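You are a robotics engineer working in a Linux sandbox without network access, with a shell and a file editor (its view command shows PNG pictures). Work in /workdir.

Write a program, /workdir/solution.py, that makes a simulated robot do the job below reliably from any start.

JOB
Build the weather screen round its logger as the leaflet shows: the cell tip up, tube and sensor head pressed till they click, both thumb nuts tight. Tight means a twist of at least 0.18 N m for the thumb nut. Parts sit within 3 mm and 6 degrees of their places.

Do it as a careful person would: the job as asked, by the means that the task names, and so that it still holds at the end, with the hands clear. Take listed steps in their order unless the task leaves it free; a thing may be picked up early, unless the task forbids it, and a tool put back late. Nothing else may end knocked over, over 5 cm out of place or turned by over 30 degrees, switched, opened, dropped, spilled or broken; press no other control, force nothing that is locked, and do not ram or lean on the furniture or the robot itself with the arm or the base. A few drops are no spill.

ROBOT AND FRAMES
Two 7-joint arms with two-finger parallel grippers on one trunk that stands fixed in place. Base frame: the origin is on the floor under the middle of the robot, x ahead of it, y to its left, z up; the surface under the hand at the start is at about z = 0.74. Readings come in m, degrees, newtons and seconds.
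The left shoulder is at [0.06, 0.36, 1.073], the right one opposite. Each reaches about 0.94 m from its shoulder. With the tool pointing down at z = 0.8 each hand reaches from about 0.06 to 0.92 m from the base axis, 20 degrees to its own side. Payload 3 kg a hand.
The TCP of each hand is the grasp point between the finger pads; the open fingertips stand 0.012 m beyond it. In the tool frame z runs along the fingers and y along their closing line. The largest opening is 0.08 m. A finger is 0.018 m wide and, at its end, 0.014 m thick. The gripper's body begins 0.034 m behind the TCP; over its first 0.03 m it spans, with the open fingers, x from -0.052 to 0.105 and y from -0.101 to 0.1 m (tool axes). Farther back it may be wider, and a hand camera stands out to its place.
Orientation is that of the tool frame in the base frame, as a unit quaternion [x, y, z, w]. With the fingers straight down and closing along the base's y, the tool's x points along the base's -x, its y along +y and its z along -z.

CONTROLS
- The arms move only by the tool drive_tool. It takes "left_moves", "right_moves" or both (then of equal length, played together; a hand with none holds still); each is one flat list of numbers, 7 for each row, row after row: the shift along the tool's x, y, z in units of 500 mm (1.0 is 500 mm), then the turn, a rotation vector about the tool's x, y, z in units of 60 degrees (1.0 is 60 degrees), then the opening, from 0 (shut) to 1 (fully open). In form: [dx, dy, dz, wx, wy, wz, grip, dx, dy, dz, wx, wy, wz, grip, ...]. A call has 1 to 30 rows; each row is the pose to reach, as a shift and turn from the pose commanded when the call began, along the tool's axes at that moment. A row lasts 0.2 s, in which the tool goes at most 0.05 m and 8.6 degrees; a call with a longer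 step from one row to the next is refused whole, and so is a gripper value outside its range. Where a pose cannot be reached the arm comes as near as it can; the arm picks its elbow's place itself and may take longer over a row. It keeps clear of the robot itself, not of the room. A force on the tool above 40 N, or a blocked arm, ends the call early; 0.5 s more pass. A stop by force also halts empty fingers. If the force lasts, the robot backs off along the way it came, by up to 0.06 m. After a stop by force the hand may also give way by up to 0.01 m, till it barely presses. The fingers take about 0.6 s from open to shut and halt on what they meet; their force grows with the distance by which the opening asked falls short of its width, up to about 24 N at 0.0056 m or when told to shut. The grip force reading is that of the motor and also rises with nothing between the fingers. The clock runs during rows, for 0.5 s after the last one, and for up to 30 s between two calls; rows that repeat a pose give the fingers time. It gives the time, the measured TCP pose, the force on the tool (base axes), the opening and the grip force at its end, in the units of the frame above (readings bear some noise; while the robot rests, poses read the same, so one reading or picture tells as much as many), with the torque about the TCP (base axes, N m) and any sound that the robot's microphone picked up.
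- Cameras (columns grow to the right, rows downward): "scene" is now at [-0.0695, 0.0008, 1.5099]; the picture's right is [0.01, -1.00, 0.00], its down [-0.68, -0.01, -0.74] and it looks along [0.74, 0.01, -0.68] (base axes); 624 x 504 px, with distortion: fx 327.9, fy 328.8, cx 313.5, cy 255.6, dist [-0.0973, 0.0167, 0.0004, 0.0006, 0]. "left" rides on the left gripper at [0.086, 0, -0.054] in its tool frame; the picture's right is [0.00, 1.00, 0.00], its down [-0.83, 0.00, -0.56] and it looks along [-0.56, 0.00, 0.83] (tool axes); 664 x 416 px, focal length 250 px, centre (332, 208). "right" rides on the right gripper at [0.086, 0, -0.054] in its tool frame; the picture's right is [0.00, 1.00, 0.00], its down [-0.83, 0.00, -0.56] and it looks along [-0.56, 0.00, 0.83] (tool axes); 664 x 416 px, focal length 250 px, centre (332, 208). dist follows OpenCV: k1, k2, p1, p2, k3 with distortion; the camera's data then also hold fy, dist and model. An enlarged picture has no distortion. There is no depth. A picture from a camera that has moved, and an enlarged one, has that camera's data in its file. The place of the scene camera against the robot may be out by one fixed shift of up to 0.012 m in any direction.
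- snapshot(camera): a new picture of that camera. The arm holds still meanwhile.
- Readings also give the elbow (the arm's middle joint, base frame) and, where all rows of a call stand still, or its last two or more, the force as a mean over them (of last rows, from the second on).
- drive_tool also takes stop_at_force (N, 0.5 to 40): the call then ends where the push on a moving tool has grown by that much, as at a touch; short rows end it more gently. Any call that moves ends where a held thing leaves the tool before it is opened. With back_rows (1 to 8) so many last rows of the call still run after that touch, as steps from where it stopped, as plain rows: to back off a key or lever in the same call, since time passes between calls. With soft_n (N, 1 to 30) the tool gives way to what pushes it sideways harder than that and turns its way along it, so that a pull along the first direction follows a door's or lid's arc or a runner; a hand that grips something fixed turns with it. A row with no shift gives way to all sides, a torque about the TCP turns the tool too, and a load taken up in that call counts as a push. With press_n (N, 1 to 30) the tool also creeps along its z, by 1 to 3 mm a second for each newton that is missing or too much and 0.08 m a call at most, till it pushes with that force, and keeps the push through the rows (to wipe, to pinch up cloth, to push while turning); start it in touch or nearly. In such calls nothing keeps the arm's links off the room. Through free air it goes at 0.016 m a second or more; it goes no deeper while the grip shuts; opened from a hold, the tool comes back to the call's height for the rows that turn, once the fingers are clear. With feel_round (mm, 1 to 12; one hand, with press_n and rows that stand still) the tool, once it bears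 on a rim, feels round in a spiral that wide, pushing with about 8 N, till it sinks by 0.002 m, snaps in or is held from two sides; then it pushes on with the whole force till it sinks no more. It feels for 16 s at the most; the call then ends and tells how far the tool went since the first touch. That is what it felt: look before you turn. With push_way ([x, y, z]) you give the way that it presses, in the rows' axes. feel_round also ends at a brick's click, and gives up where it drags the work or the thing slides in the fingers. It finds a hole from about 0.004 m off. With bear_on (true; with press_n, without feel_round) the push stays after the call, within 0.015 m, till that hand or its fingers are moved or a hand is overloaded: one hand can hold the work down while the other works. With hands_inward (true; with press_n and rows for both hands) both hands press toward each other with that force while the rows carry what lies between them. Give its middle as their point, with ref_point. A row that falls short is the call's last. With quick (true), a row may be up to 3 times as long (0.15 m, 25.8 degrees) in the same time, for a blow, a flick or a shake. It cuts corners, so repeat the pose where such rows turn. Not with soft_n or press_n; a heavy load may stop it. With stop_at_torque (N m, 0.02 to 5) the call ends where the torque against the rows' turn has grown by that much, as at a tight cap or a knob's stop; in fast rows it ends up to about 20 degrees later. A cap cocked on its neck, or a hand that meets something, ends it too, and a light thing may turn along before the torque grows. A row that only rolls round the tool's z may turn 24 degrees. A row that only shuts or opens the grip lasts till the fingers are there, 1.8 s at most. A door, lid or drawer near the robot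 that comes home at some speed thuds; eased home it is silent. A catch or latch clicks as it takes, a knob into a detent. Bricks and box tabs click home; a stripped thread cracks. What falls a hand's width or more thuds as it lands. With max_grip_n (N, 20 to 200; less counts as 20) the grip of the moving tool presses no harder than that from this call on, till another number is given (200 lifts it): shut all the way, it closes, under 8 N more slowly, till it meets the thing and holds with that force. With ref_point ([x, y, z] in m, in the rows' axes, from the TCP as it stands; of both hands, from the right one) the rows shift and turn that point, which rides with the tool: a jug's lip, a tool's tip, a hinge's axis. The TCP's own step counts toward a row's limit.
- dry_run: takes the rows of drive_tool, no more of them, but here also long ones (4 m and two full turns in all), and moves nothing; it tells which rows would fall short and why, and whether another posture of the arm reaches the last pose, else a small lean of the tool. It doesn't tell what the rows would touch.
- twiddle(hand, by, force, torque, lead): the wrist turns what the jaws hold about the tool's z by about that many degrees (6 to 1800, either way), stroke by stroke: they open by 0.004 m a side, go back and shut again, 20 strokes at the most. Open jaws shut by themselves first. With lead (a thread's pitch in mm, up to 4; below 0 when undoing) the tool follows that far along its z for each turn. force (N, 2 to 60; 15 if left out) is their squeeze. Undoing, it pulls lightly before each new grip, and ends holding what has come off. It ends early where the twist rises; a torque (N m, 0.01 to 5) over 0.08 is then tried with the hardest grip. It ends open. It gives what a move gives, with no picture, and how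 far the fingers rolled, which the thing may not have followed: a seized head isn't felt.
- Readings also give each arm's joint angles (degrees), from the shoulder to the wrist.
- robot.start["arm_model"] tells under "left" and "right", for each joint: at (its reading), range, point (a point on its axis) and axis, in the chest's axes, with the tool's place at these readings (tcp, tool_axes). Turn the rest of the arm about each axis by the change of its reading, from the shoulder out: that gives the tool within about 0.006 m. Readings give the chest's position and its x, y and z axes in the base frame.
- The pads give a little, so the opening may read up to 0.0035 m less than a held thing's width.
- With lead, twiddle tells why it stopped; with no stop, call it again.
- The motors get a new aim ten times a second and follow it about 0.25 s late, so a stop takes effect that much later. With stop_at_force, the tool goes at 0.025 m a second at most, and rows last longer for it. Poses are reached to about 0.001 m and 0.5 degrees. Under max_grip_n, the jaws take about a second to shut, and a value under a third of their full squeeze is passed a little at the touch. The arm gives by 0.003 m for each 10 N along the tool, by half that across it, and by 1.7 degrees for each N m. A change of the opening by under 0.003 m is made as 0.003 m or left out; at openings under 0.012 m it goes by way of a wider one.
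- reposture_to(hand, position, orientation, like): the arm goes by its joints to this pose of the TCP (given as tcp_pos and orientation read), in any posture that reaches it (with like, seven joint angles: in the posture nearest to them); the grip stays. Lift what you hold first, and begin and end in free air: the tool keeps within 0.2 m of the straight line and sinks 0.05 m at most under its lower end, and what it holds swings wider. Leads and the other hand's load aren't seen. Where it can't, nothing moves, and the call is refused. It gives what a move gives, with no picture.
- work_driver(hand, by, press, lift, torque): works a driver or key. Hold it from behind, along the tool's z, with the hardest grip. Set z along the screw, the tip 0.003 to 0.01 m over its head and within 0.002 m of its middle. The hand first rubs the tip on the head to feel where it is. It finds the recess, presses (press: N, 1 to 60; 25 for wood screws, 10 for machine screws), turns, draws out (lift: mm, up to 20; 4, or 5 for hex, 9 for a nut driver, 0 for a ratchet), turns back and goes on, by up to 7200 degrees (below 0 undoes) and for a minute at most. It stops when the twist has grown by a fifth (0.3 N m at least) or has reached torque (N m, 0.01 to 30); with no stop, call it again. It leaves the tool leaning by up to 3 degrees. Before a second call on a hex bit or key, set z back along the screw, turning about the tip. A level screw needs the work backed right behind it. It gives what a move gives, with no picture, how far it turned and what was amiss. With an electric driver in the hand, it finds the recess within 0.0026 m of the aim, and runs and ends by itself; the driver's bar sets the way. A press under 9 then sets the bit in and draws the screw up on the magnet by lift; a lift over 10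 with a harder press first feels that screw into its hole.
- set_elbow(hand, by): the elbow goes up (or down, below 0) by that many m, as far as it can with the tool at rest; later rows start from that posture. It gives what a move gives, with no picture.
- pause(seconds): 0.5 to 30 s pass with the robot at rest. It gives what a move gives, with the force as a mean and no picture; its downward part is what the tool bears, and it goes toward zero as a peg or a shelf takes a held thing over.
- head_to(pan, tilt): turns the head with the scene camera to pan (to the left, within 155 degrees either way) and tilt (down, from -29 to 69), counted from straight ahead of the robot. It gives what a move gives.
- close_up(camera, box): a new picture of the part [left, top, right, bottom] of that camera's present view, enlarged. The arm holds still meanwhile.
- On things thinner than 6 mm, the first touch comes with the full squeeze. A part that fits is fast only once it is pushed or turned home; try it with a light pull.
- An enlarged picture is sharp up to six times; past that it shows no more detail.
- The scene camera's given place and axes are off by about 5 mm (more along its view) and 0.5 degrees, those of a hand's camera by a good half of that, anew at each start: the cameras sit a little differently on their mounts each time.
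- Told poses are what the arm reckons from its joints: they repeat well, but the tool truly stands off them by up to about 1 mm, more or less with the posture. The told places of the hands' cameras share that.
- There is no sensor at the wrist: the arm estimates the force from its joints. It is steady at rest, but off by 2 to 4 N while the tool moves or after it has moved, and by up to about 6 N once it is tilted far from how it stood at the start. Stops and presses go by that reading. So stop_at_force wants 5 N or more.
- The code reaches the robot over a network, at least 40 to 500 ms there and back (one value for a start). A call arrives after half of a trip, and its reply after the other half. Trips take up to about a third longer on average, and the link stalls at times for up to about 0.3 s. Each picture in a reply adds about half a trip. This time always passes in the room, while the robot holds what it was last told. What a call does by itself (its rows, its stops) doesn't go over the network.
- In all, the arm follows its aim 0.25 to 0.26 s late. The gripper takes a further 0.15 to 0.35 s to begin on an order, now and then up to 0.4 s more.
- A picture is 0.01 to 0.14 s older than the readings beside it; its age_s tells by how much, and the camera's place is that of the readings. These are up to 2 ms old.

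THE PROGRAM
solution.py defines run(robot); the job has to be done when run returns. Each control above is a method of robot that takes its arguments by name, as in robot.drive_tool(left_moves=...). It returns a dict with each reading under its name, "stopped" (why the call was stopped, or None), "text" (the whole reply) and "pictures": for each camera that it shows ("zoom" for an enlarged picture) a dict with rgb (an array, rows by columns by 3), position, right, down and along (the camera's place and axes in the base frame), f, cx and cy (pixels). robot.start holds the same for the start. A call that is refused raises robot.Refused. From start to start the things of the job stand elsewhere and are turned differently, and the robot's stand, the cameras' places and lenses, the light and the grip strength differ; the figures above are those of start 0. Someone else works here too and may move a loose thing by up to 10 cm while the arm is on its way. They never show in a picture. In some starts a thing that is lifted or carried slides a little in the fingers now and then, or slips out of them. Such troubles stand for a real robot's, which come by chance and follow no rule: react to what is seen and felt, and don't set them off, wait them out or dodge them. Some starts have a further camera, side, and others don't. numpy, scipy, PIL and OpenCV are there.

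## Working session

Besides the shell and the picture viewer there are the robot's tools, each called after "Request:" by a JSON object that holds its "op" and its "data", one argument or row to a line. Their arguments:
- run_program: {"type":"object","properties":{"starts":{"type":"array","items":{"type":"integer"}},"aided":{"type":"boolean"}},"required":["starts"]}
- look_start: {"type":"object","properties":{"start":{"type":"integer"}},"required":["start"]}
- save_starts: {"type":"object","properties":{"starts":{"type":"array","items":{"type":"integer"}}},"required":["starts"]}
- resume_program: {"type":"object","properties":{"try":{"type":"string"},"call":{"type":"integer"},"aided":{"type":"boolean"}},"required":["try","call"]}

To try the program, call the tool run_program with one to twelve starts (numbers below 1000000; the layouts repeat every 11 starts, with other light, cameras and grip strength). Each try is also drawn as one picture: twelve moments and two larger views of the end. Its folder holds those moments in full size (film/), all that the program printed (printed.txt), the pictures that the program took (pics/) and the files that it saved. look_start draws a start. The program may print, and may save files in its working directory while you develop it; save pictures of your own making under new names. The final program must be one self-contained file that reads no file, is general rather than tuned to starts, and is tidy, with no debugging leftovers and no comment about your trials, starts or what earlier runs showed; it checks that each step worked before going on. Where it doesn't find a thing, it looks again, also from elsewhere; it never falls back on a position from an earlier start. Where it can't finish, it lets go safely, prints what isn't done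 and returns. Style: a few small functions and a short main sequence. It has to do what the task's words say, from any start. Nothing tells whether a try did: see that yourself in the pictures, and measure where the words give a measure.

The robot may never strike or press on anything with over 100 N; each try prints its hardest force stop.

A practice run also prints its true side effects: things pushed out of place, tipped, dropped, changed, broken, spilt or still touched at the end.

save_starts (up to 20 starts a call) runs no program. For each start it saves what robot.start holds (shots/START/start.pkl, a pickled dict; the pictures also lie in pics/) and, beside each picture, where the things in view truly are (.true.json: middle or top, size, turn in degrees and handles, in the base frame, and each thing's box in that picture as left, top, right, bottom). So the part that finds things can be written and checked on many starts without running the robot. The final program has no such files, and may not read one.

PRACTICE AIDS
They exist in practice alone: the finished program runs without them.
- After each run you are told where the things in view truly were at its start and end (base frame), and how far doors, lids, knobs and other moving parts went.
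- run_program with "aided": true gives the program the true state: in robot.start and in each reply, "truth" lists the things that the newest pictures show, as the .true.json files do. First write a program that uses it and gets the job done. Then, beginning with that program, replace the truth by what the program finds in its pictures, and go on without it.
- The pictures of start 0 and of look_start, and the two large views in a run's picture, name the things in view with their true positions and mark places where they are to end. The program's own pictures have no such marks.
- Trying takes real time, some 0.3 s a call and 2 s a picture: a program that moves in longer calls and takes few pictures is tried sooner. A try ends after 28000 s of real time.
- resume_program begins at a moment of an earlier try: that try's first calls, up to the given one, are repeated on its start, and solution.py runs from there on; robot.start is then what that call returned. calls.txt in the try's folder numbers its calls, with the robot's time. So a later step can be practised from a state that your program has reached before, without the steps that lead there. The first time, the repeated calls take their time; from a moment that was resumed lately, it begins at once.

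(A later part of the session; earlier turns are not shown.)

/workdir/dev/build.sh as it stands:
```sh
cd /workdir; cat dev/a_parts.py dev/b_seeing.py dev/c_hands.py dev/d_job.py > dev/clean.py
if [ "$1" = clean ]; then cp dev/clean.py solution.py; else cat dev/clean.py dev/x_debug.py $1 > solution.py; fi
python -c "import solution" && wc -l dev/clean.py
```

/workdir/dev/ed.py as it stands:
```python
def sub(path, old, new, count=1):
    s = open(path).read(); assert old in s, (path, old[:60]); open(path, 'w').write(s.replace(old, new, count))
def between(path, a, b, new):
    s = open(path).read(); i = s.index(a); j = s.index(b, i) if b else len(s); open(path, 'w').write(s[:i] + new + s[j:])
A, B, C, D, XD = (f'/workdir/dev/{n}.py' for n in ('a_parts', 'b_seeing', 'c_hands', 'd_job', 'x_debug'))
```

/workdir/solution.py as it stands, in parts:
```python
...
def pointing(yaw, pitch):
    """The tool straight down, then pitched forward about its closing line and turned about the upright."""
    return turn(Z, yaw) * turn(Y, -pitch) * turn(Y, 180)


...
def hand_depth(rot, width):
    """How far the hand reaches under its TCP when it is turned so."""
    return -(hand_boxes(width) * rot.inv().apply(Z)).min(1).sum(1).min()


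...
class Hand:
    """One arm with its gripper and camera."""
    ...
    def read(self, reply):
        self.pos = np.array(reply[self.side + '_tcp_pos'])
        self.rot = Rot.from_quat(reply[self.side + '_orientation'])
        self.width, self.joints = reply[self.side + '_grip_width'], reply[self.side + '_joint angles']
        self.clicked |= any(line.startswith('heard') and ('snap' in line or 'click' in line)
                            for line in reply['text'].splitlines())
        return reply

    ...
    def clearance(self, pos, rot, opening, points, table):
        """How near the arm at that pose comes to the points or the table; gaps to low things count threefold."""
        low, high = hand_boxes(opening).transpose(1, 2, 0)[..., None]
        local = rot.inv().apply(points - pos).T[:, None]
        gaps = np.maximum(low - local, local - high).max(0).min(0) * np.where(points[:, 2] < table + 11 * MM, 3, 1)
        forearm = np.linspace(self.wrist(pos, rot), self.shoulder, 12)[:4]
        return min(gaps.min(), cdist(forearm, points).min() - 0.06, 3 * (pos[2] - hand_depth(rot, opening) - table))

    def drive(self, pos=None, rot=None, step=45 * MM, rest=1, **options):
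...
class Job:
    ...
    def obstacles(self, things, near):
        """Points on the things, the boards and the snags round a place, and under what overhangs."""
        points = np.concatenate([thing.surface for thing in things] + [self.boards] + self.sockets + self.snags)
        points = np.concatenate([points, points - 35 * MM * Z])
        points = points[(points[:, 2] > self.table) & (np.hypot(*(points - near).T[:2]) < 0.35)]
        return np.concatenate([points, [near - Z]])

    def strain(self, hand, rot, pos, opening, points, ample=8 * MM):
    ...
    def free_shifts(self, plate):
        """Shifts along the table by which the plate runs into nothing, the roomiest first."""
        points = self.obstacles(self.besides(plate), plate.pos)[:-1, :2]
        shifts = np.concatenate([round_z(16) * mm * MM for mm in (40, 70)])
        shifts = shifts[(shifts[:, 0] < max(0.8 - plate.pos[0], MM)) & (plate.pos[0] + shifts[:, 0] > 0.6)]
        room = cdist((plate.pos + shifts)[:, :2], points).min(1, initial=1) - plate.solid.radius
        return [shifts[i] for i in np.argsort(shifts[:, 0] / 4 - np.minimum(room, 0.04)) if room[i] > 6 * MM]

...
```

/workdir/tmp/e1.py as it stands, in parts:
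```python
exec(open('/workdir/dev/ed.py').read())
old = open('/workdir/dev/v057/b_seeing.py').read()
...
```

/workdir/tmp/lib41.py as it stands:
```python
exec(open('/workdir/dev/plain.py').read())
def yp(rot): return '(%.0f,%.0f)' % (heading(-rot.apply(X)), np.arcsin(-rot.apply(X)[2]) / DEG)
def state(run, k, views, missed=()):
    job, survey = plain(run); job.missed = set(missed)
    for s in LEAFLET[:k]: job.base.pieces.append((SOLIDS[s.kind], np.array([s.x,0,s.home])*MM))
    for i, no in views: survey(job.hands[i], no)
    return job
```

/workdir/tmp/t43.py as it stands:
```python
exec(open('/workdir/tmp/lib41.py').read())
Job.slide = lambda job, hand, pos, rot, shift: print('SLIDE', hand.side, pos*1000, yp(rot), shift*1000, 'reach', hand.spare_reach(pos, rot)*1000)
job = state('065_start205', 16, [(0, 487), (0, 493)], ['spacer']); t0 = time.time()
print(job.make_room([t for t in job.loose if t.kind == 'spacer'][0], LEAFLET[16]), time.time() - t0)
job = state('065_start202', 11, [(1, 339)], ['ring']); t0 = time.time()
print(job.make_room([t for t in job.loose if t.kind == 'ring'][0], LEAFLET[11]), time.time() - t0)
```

View /workdir/tmp/a.png

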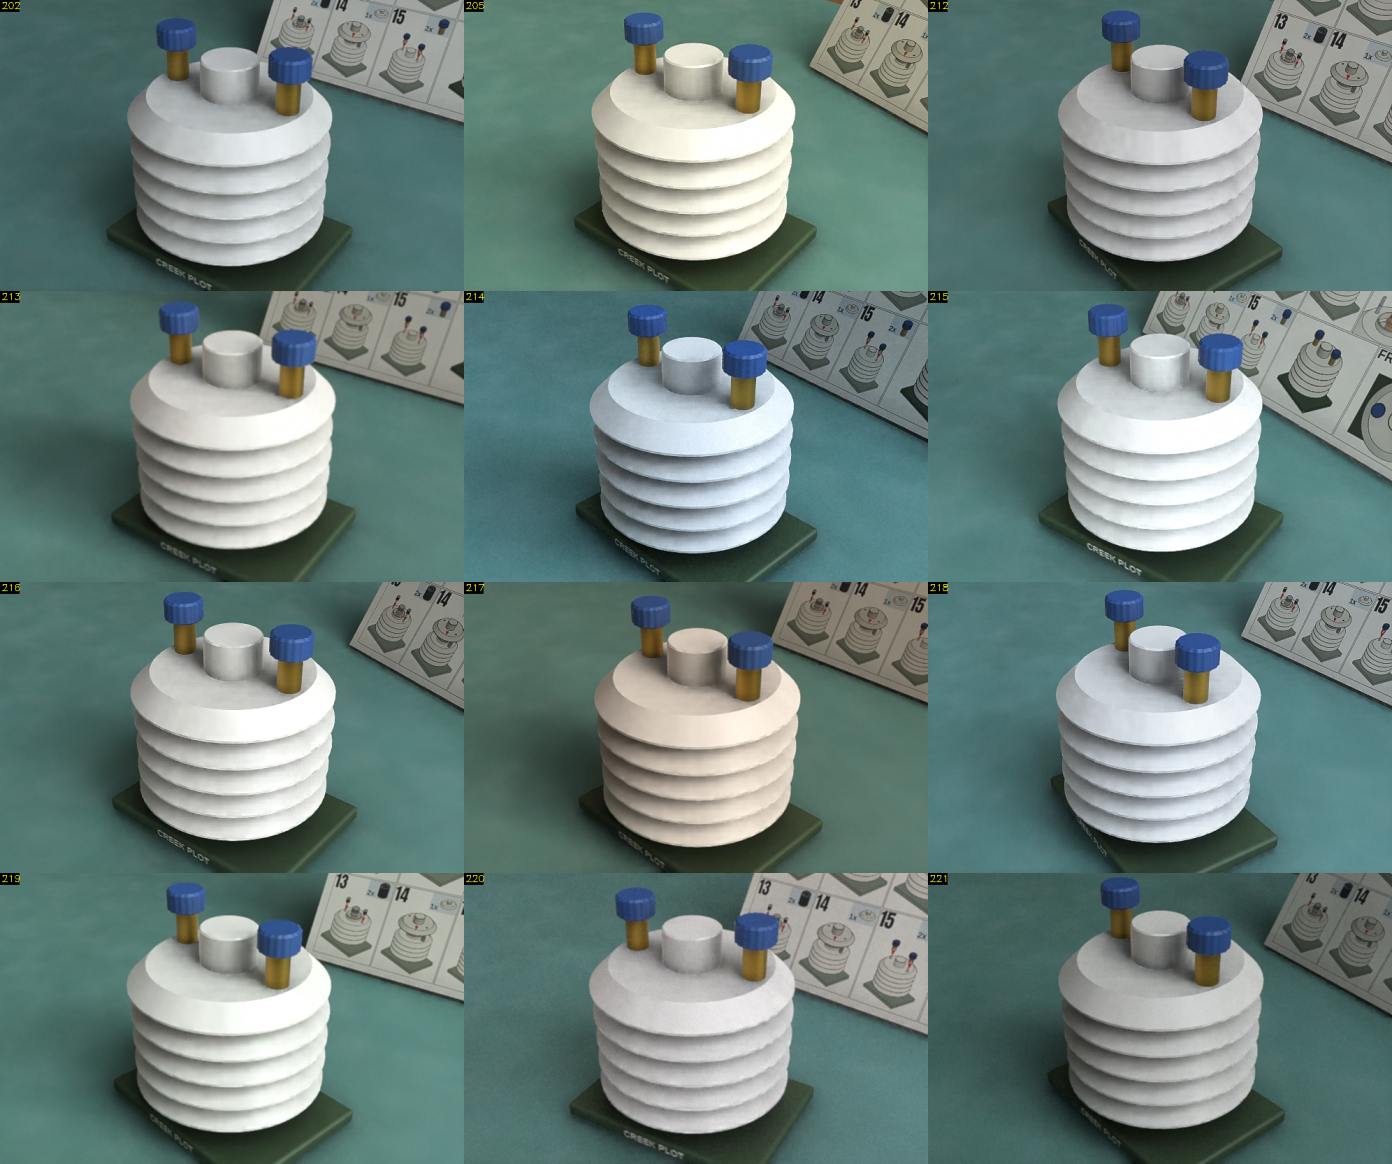

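```bash
cd /workdir && for s in 218 219; do ls runs/069_start$s/pics/*zoom.png | xargs -n1 basename | cut -c1-3 | tr '\n' ' '; echo; done; cat tmp/t30.py
```

```text
003 006 008 012 017 020 023 025 030 033 036 041 044 047 049 056 066 067 074 079 089 090 097 103 112 113 120 126 136 137 144 148 157 158 165 171 180 181 187 193 202 203 210 214 223 224 230 236 245 246 252 258 266 267 274 278 287 288 294 300 308 309 311 312 319 324 335 336 338 340 344 346 348 349 353 362 363 371 375 384 385 392 395 404 405 413 416 425 426 432 435 444 445 451 455 463 465 467 468 474 478 489 490 492 494 498 500 502 503 508 516 517 523 526 534 536 542 547 548 552 555 559 562 568 569 570 573 574 578 581 585 588 594 595 596 
003 007 010 013 019 022 025 028 034 036 040 045 049 052 054 062 072 073 081 087 096 097 105 111 120 121 130 137 146 147 154 158 167 168 175 181 190 191 198 203 212 213 220 224 233 234 242 247 256 257 263 269 281 282 284 287 290 292 294 295 300 309 318 323 331 332 334 335 342 346 354 355 357 358 365 370 381 382 384 386 390 392 394 395 396 397 402 410 411 417 423 431 432 440 444 452 453 459 462 471 472 480 483 491 492 499 502 510 511 517 521 530 531 537 541 549 550 553 554 560 563 571 572 578 582 583 587 591 595 598 604 605 606 609 610 613 617 620 624 629 630 631 
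exec(open('/workdir/dev/load.py').read())
ims=[]
for spec in sys.argv[3:]:
    run, nos = spec.split(':')
    for n in nos.split(','):
        ims.append(label(cv2.rotate(cv2.imread(f'/workdir/runs/{run}/pics/{n}_zoom.png'), cv2.ROTATE_180), run[-3:]+'/'+n))
sheet(ims, '/workdir/tmp/a.png', int(sys.argv[1]), float(sys.argv[2]))
```

```bash
cd /workdir && python tmp/t30.py 4 0.55 069_start218:319,324,335,340,346,353,455,463,465,467,474,478,489,494,502,508,516,523,526,534
```

```text
(no output)
```

View /workdir/tmp/a.png

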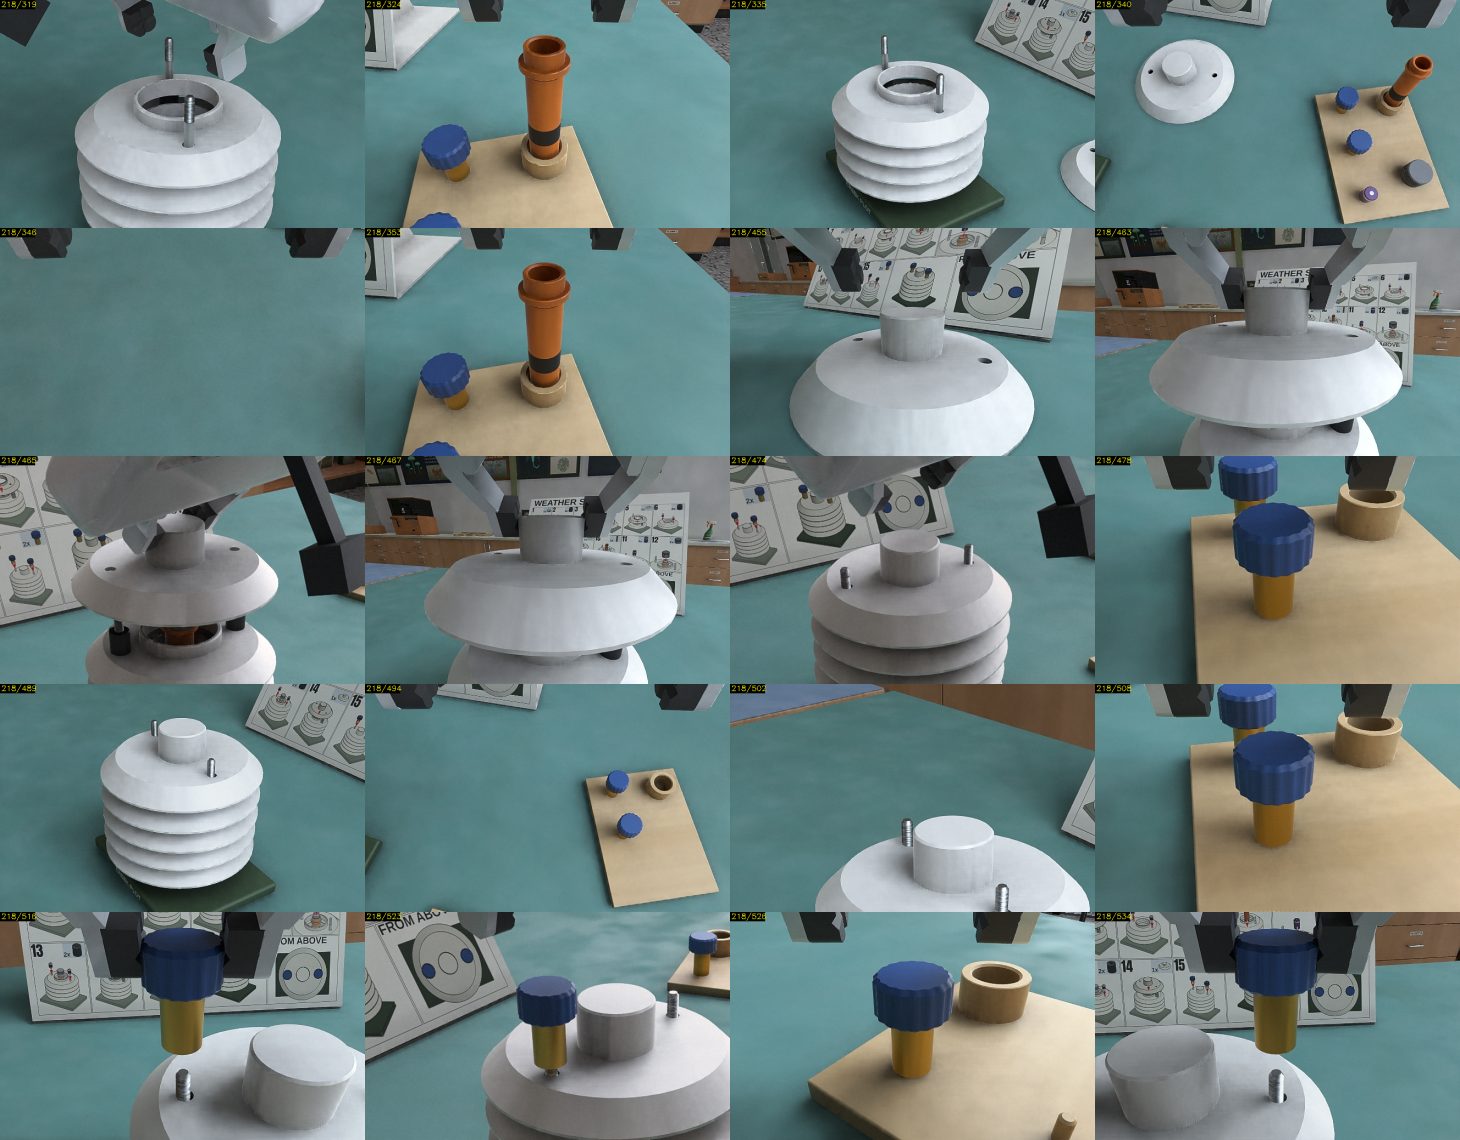

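```bash
cd /workdir && sed -n '324,336p;478,490p' runs/069_start218/calls.txt | tr '\n' ';'; echo; sed -n '353,363p;508,517p' runs/069_start218/calls.txt | tr '\n' ';'; python tmp/t30.py 4 0.55 069_start219:263,269,281,284,287,300,309,318,323,331,334,342,346,354,357,365,370,381,386,402
```

```text
324 525.4 s drive_tool;325 528.6 s drive_tool;326 530.6 s drive_tool;327 531.9 s drive_tool;328 533.1 s drive_tool;329 533.2 s close_up;330 535.0 s drive_tool;331 537.8 s drive_tool;332 541.0 s drive_tool;333 541.1 s close_up;334 542.4 s drive_tool;335 544.2 s drive_tool;336 545.4 s drive_tool;478 777.2 s drive_tool;479 779.3 s drive_tool;480 780.5 s drive_tool;481 781.9 s drive_tool;482 783.7 s drive_tool;483 786.3 s drive_tool;484 787.9 s drive_tool;485 788.0 s close_up;486 788.2 s close_up;487 790.4 s drive_tool;488 792.6 s drive_tool;489 793.6 s drive_tool;490 794.6 s drive_tool;
353 572.0 s drive_tool;354 574.0 s drive_tool;355 575.7 s drive_tool;356 577.1 s drive_tool;357 578.7 s drive_tool;358 581.7 s drive_tool;359 583.0 s drive_tool;360 583.0 s close_up;361 583.2 s close_up;362 585.0 s drive_tool;363 587.0 s drive_tool;508 909.8 s drive_tool;509 940.3 s twiddle;510 940.4 s close_up;511 944.7 s drive_tool;512 971.3 s twiddle;513 972.5 s drive_tool;514 974.9 s drive_tool;515 975.1 s close_up;516 975.3 s close_up;517 977.4 s close_up;
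```

View /workdir/tmp/a.png

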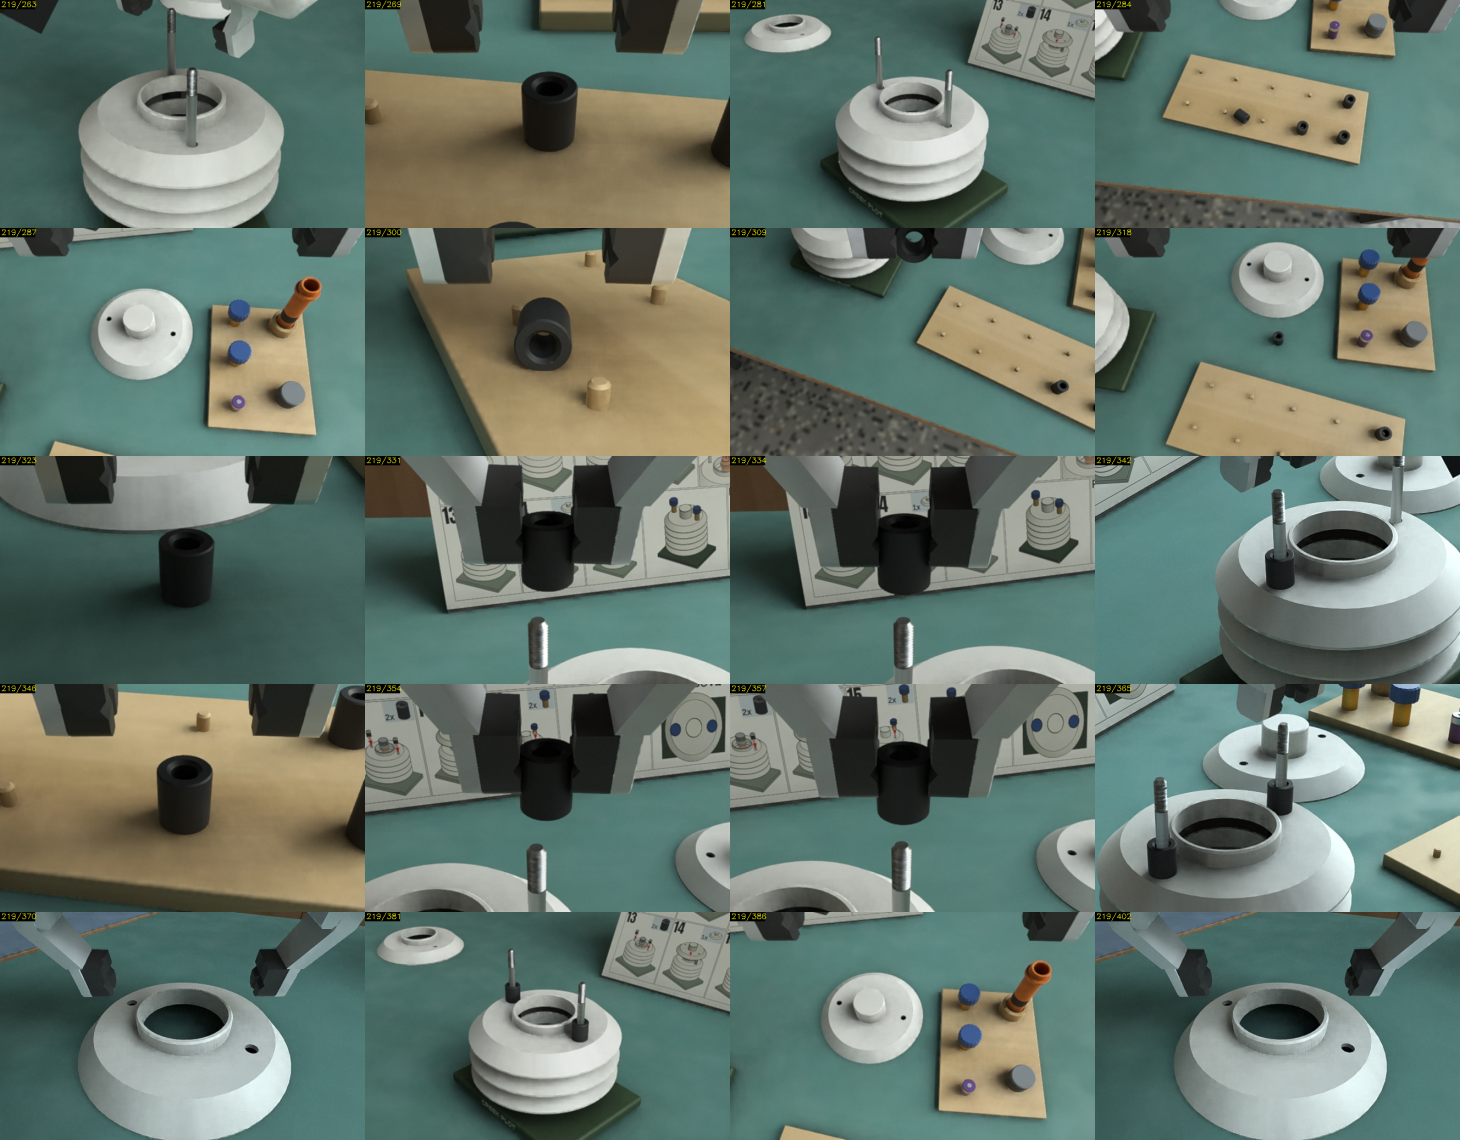

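```bash
cd /workdir && python - <<'E'
exec(open('/workdir/dev/ed.py').read())
sub(D, """        points = points[(points[:, 2] > self.table) & (np.hypot(*(points - near).T[:2]) < 0.35)]
        return np.concatenate([points, [near - Z]])
""", """        return points[(points[:, 2] > self.table) & (np.hypot(*(points - near).T[:2]) < 0.35)]
""")
sub(D, "plate.pos)[:-1, :2]", "plate.pos)[:, :2]")
sub(C, """        return min(gaps.min(), cdist(forearm, points).min() - 0.06, 3 * (pos[2] - hand_depth(rot, opening) - table))
""", """        over_table = 3 * (pos[2] - hand_depth(rot, opening) - table)
        return np.minimum(gaps, cdist(forearm, points).min(0) - 0.06).min(initial=over_table)
""")
E
sh dev/build.sh clean && python tmp/t43.py && python - <<'E'
import numpy as np, re, ast, importlib.util
import solution as s
src = ''.join(open(f'/workdir/dev/v069/{n}.py').read() for n in ('a_parts','b_seeing','c_hands','d_job'))
old = {}; exec(src, old)
rng = np.random.default_rng(0)
h, g = s.Hand.__new__(s.Hand), old['Hand'].__new__(old['Hand'])
h.shoulder = g.shoulder = np.array([0.06, 0.36, 1.073])
worst = 0
for k in range(500):
    pos = np.array([0.7, 0.1, 0.8]) + rng.normal(0, 0.03, 3); rot = s.pointing(rng.uniform(-80, 80), rng.uniform(-40, 40))
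    pts = np.array([0.7, 0.1, 0.78]) + rng.normal(0, [0.1, 0.1, 0.02], (k % 20, 3))
    worst = max(worst, abs(h.clearance(pos, rot, 0.03, pts, 0.74) - g.clearance(pos, rot, 0.03, np.r_[pts, [pos - s.Z]], 0.74)))
print('worst difference', worst)
text = open('solution.py').read(); tree = ast.parse(text)
names = {n.name for n in ast.walk(tree) if isinstance(n, (ast.FunctionDef, ast.ClassDef))} | {n.id for n in ast.walk(tree) if isinstance(n, ast.Name) and isinstance(n.ctx, ast.Store)} | {a.asname or a.name for n in ast.walk(tree) if isinstance(n, (ast.Import, ast.ImportFrom)) for a in n.names}
print('used once:', [n for n in names if len(re.findall(r'\b' + n + r'\b', text)) < 2])
print('longest functions:', sorted([(n.end_lineno - n.lineno + 1, n.name) for n in ast.walk(tree) if isinstance(n, ast.FunctionDef)])[-5:])
E
awk 'length > 120' solution.py; grep -n -i "open(\|truth\|start [0-9]\|debug\|trial" solution.py
```

```text
1383 dev/clean.py
SLIDE right [ 826.  -241.1  771.2] (-0,0) [-15.3 -37.    0. ] reach 24.32072565714072
True 1.380354404449463
SLIDE left [872.6 122.3 772.9] (-40,29) [-26.8  64.7   0. ] reach 23.710770457655684
True 0.644923210144043
worst difference 2.7755575615628914e-17
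used once: ['run']
longest functions: [(17, 'ways_down'), (22, 'refine'), (23, 'calibrate'), (26, 'approach'), (27, 'edges')]
431:            trial = thing.moved(x * slack, axes)
433:                tempered(misfit(view, trial, edges), reach / 3) * mm * np.sqrt(250 / max(count, 50))
668:        trial = base.moved(step)
669:        rows = [x, tempered(trial.pos[2:] - TABLE, 1.5 * MM)]
672:            rows.extend(((trial.world(rod_ends) - view.eye) @ view.axes - points) / MM / [1.2, 1.2, 2.4])
```

```bash
cd /workdir && sed -i 's/\btrial\b/guess/g' dev/b_seeing.py && sh dev/build.sh clean && mkdir -p dev/v070 && cp dev/[abcd]_*.py dev/v070/ && diff <(cat dev/v069/[abcd]_*.py) solution.py
```

```text
1383 dev/clean.py
431c431
<             trial = thing.moved(x * slack, axes)
---
>             guess = thing.moved(x * slack, axes)
433c433
<                 tempered(misfit(view, trial, edges), reach / 3) * mm * np.sqrt(250 / max(count, 50))
---
>                 tempered(misfit(view, guess, edges), reach / 3) * mm * np.sqrt(250 / max(count, 50))
668,669c668,669
<         trial = base.moved(step)
<         rows = [x, tempered(trial.pos[2:] - TABLE, 1.5 * MM)]
---
>         guess = base.moved(step)
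>         rows = [x, tempered(guess.pos[2:] - TABLE, 1.5 * MM)]
672c672
<             rows.extend(((trial.world(rod_ends) - view.eye) @ view.axes - points) / MM / [1.2, 1.2, 2.4])
---
>             rows.extend(((guess.world(rod_ends) - view.eye) @ view.axes - points) / MM / [1.2, 1.2, 2.4])
758c758,759
<         return min(gaps.min(), cdist(forearm, points).min() - 0.06, 3 * (pos[2] - hand_depth(rot, opening) - table))
---
>         over_table = 3 * (pos[2] - hand_depth(rot, opening) - table)
>         return np.minimum(gaps, cdist(forearm, points).min(0) - 0.06).min(initial=over_table)
952,953c953
<         points = points[(points[:, 2] > self.table) & (np.hypot(*(points - near).T[:2]) < 0.35)]
<         return np.concatenate([points, [near - Z]])
---
>         return points[(points[:, 2] > self.table) & (np.hypot(*(points - near).T[:2]) < 0.35)]
1015c1015
<         points = self.obstacles(self.besides(plate), plate.pos)[:-1, :2]
---
>         points = self.obstacles(self.besides(plate), plate.pos)[:, :2]
```

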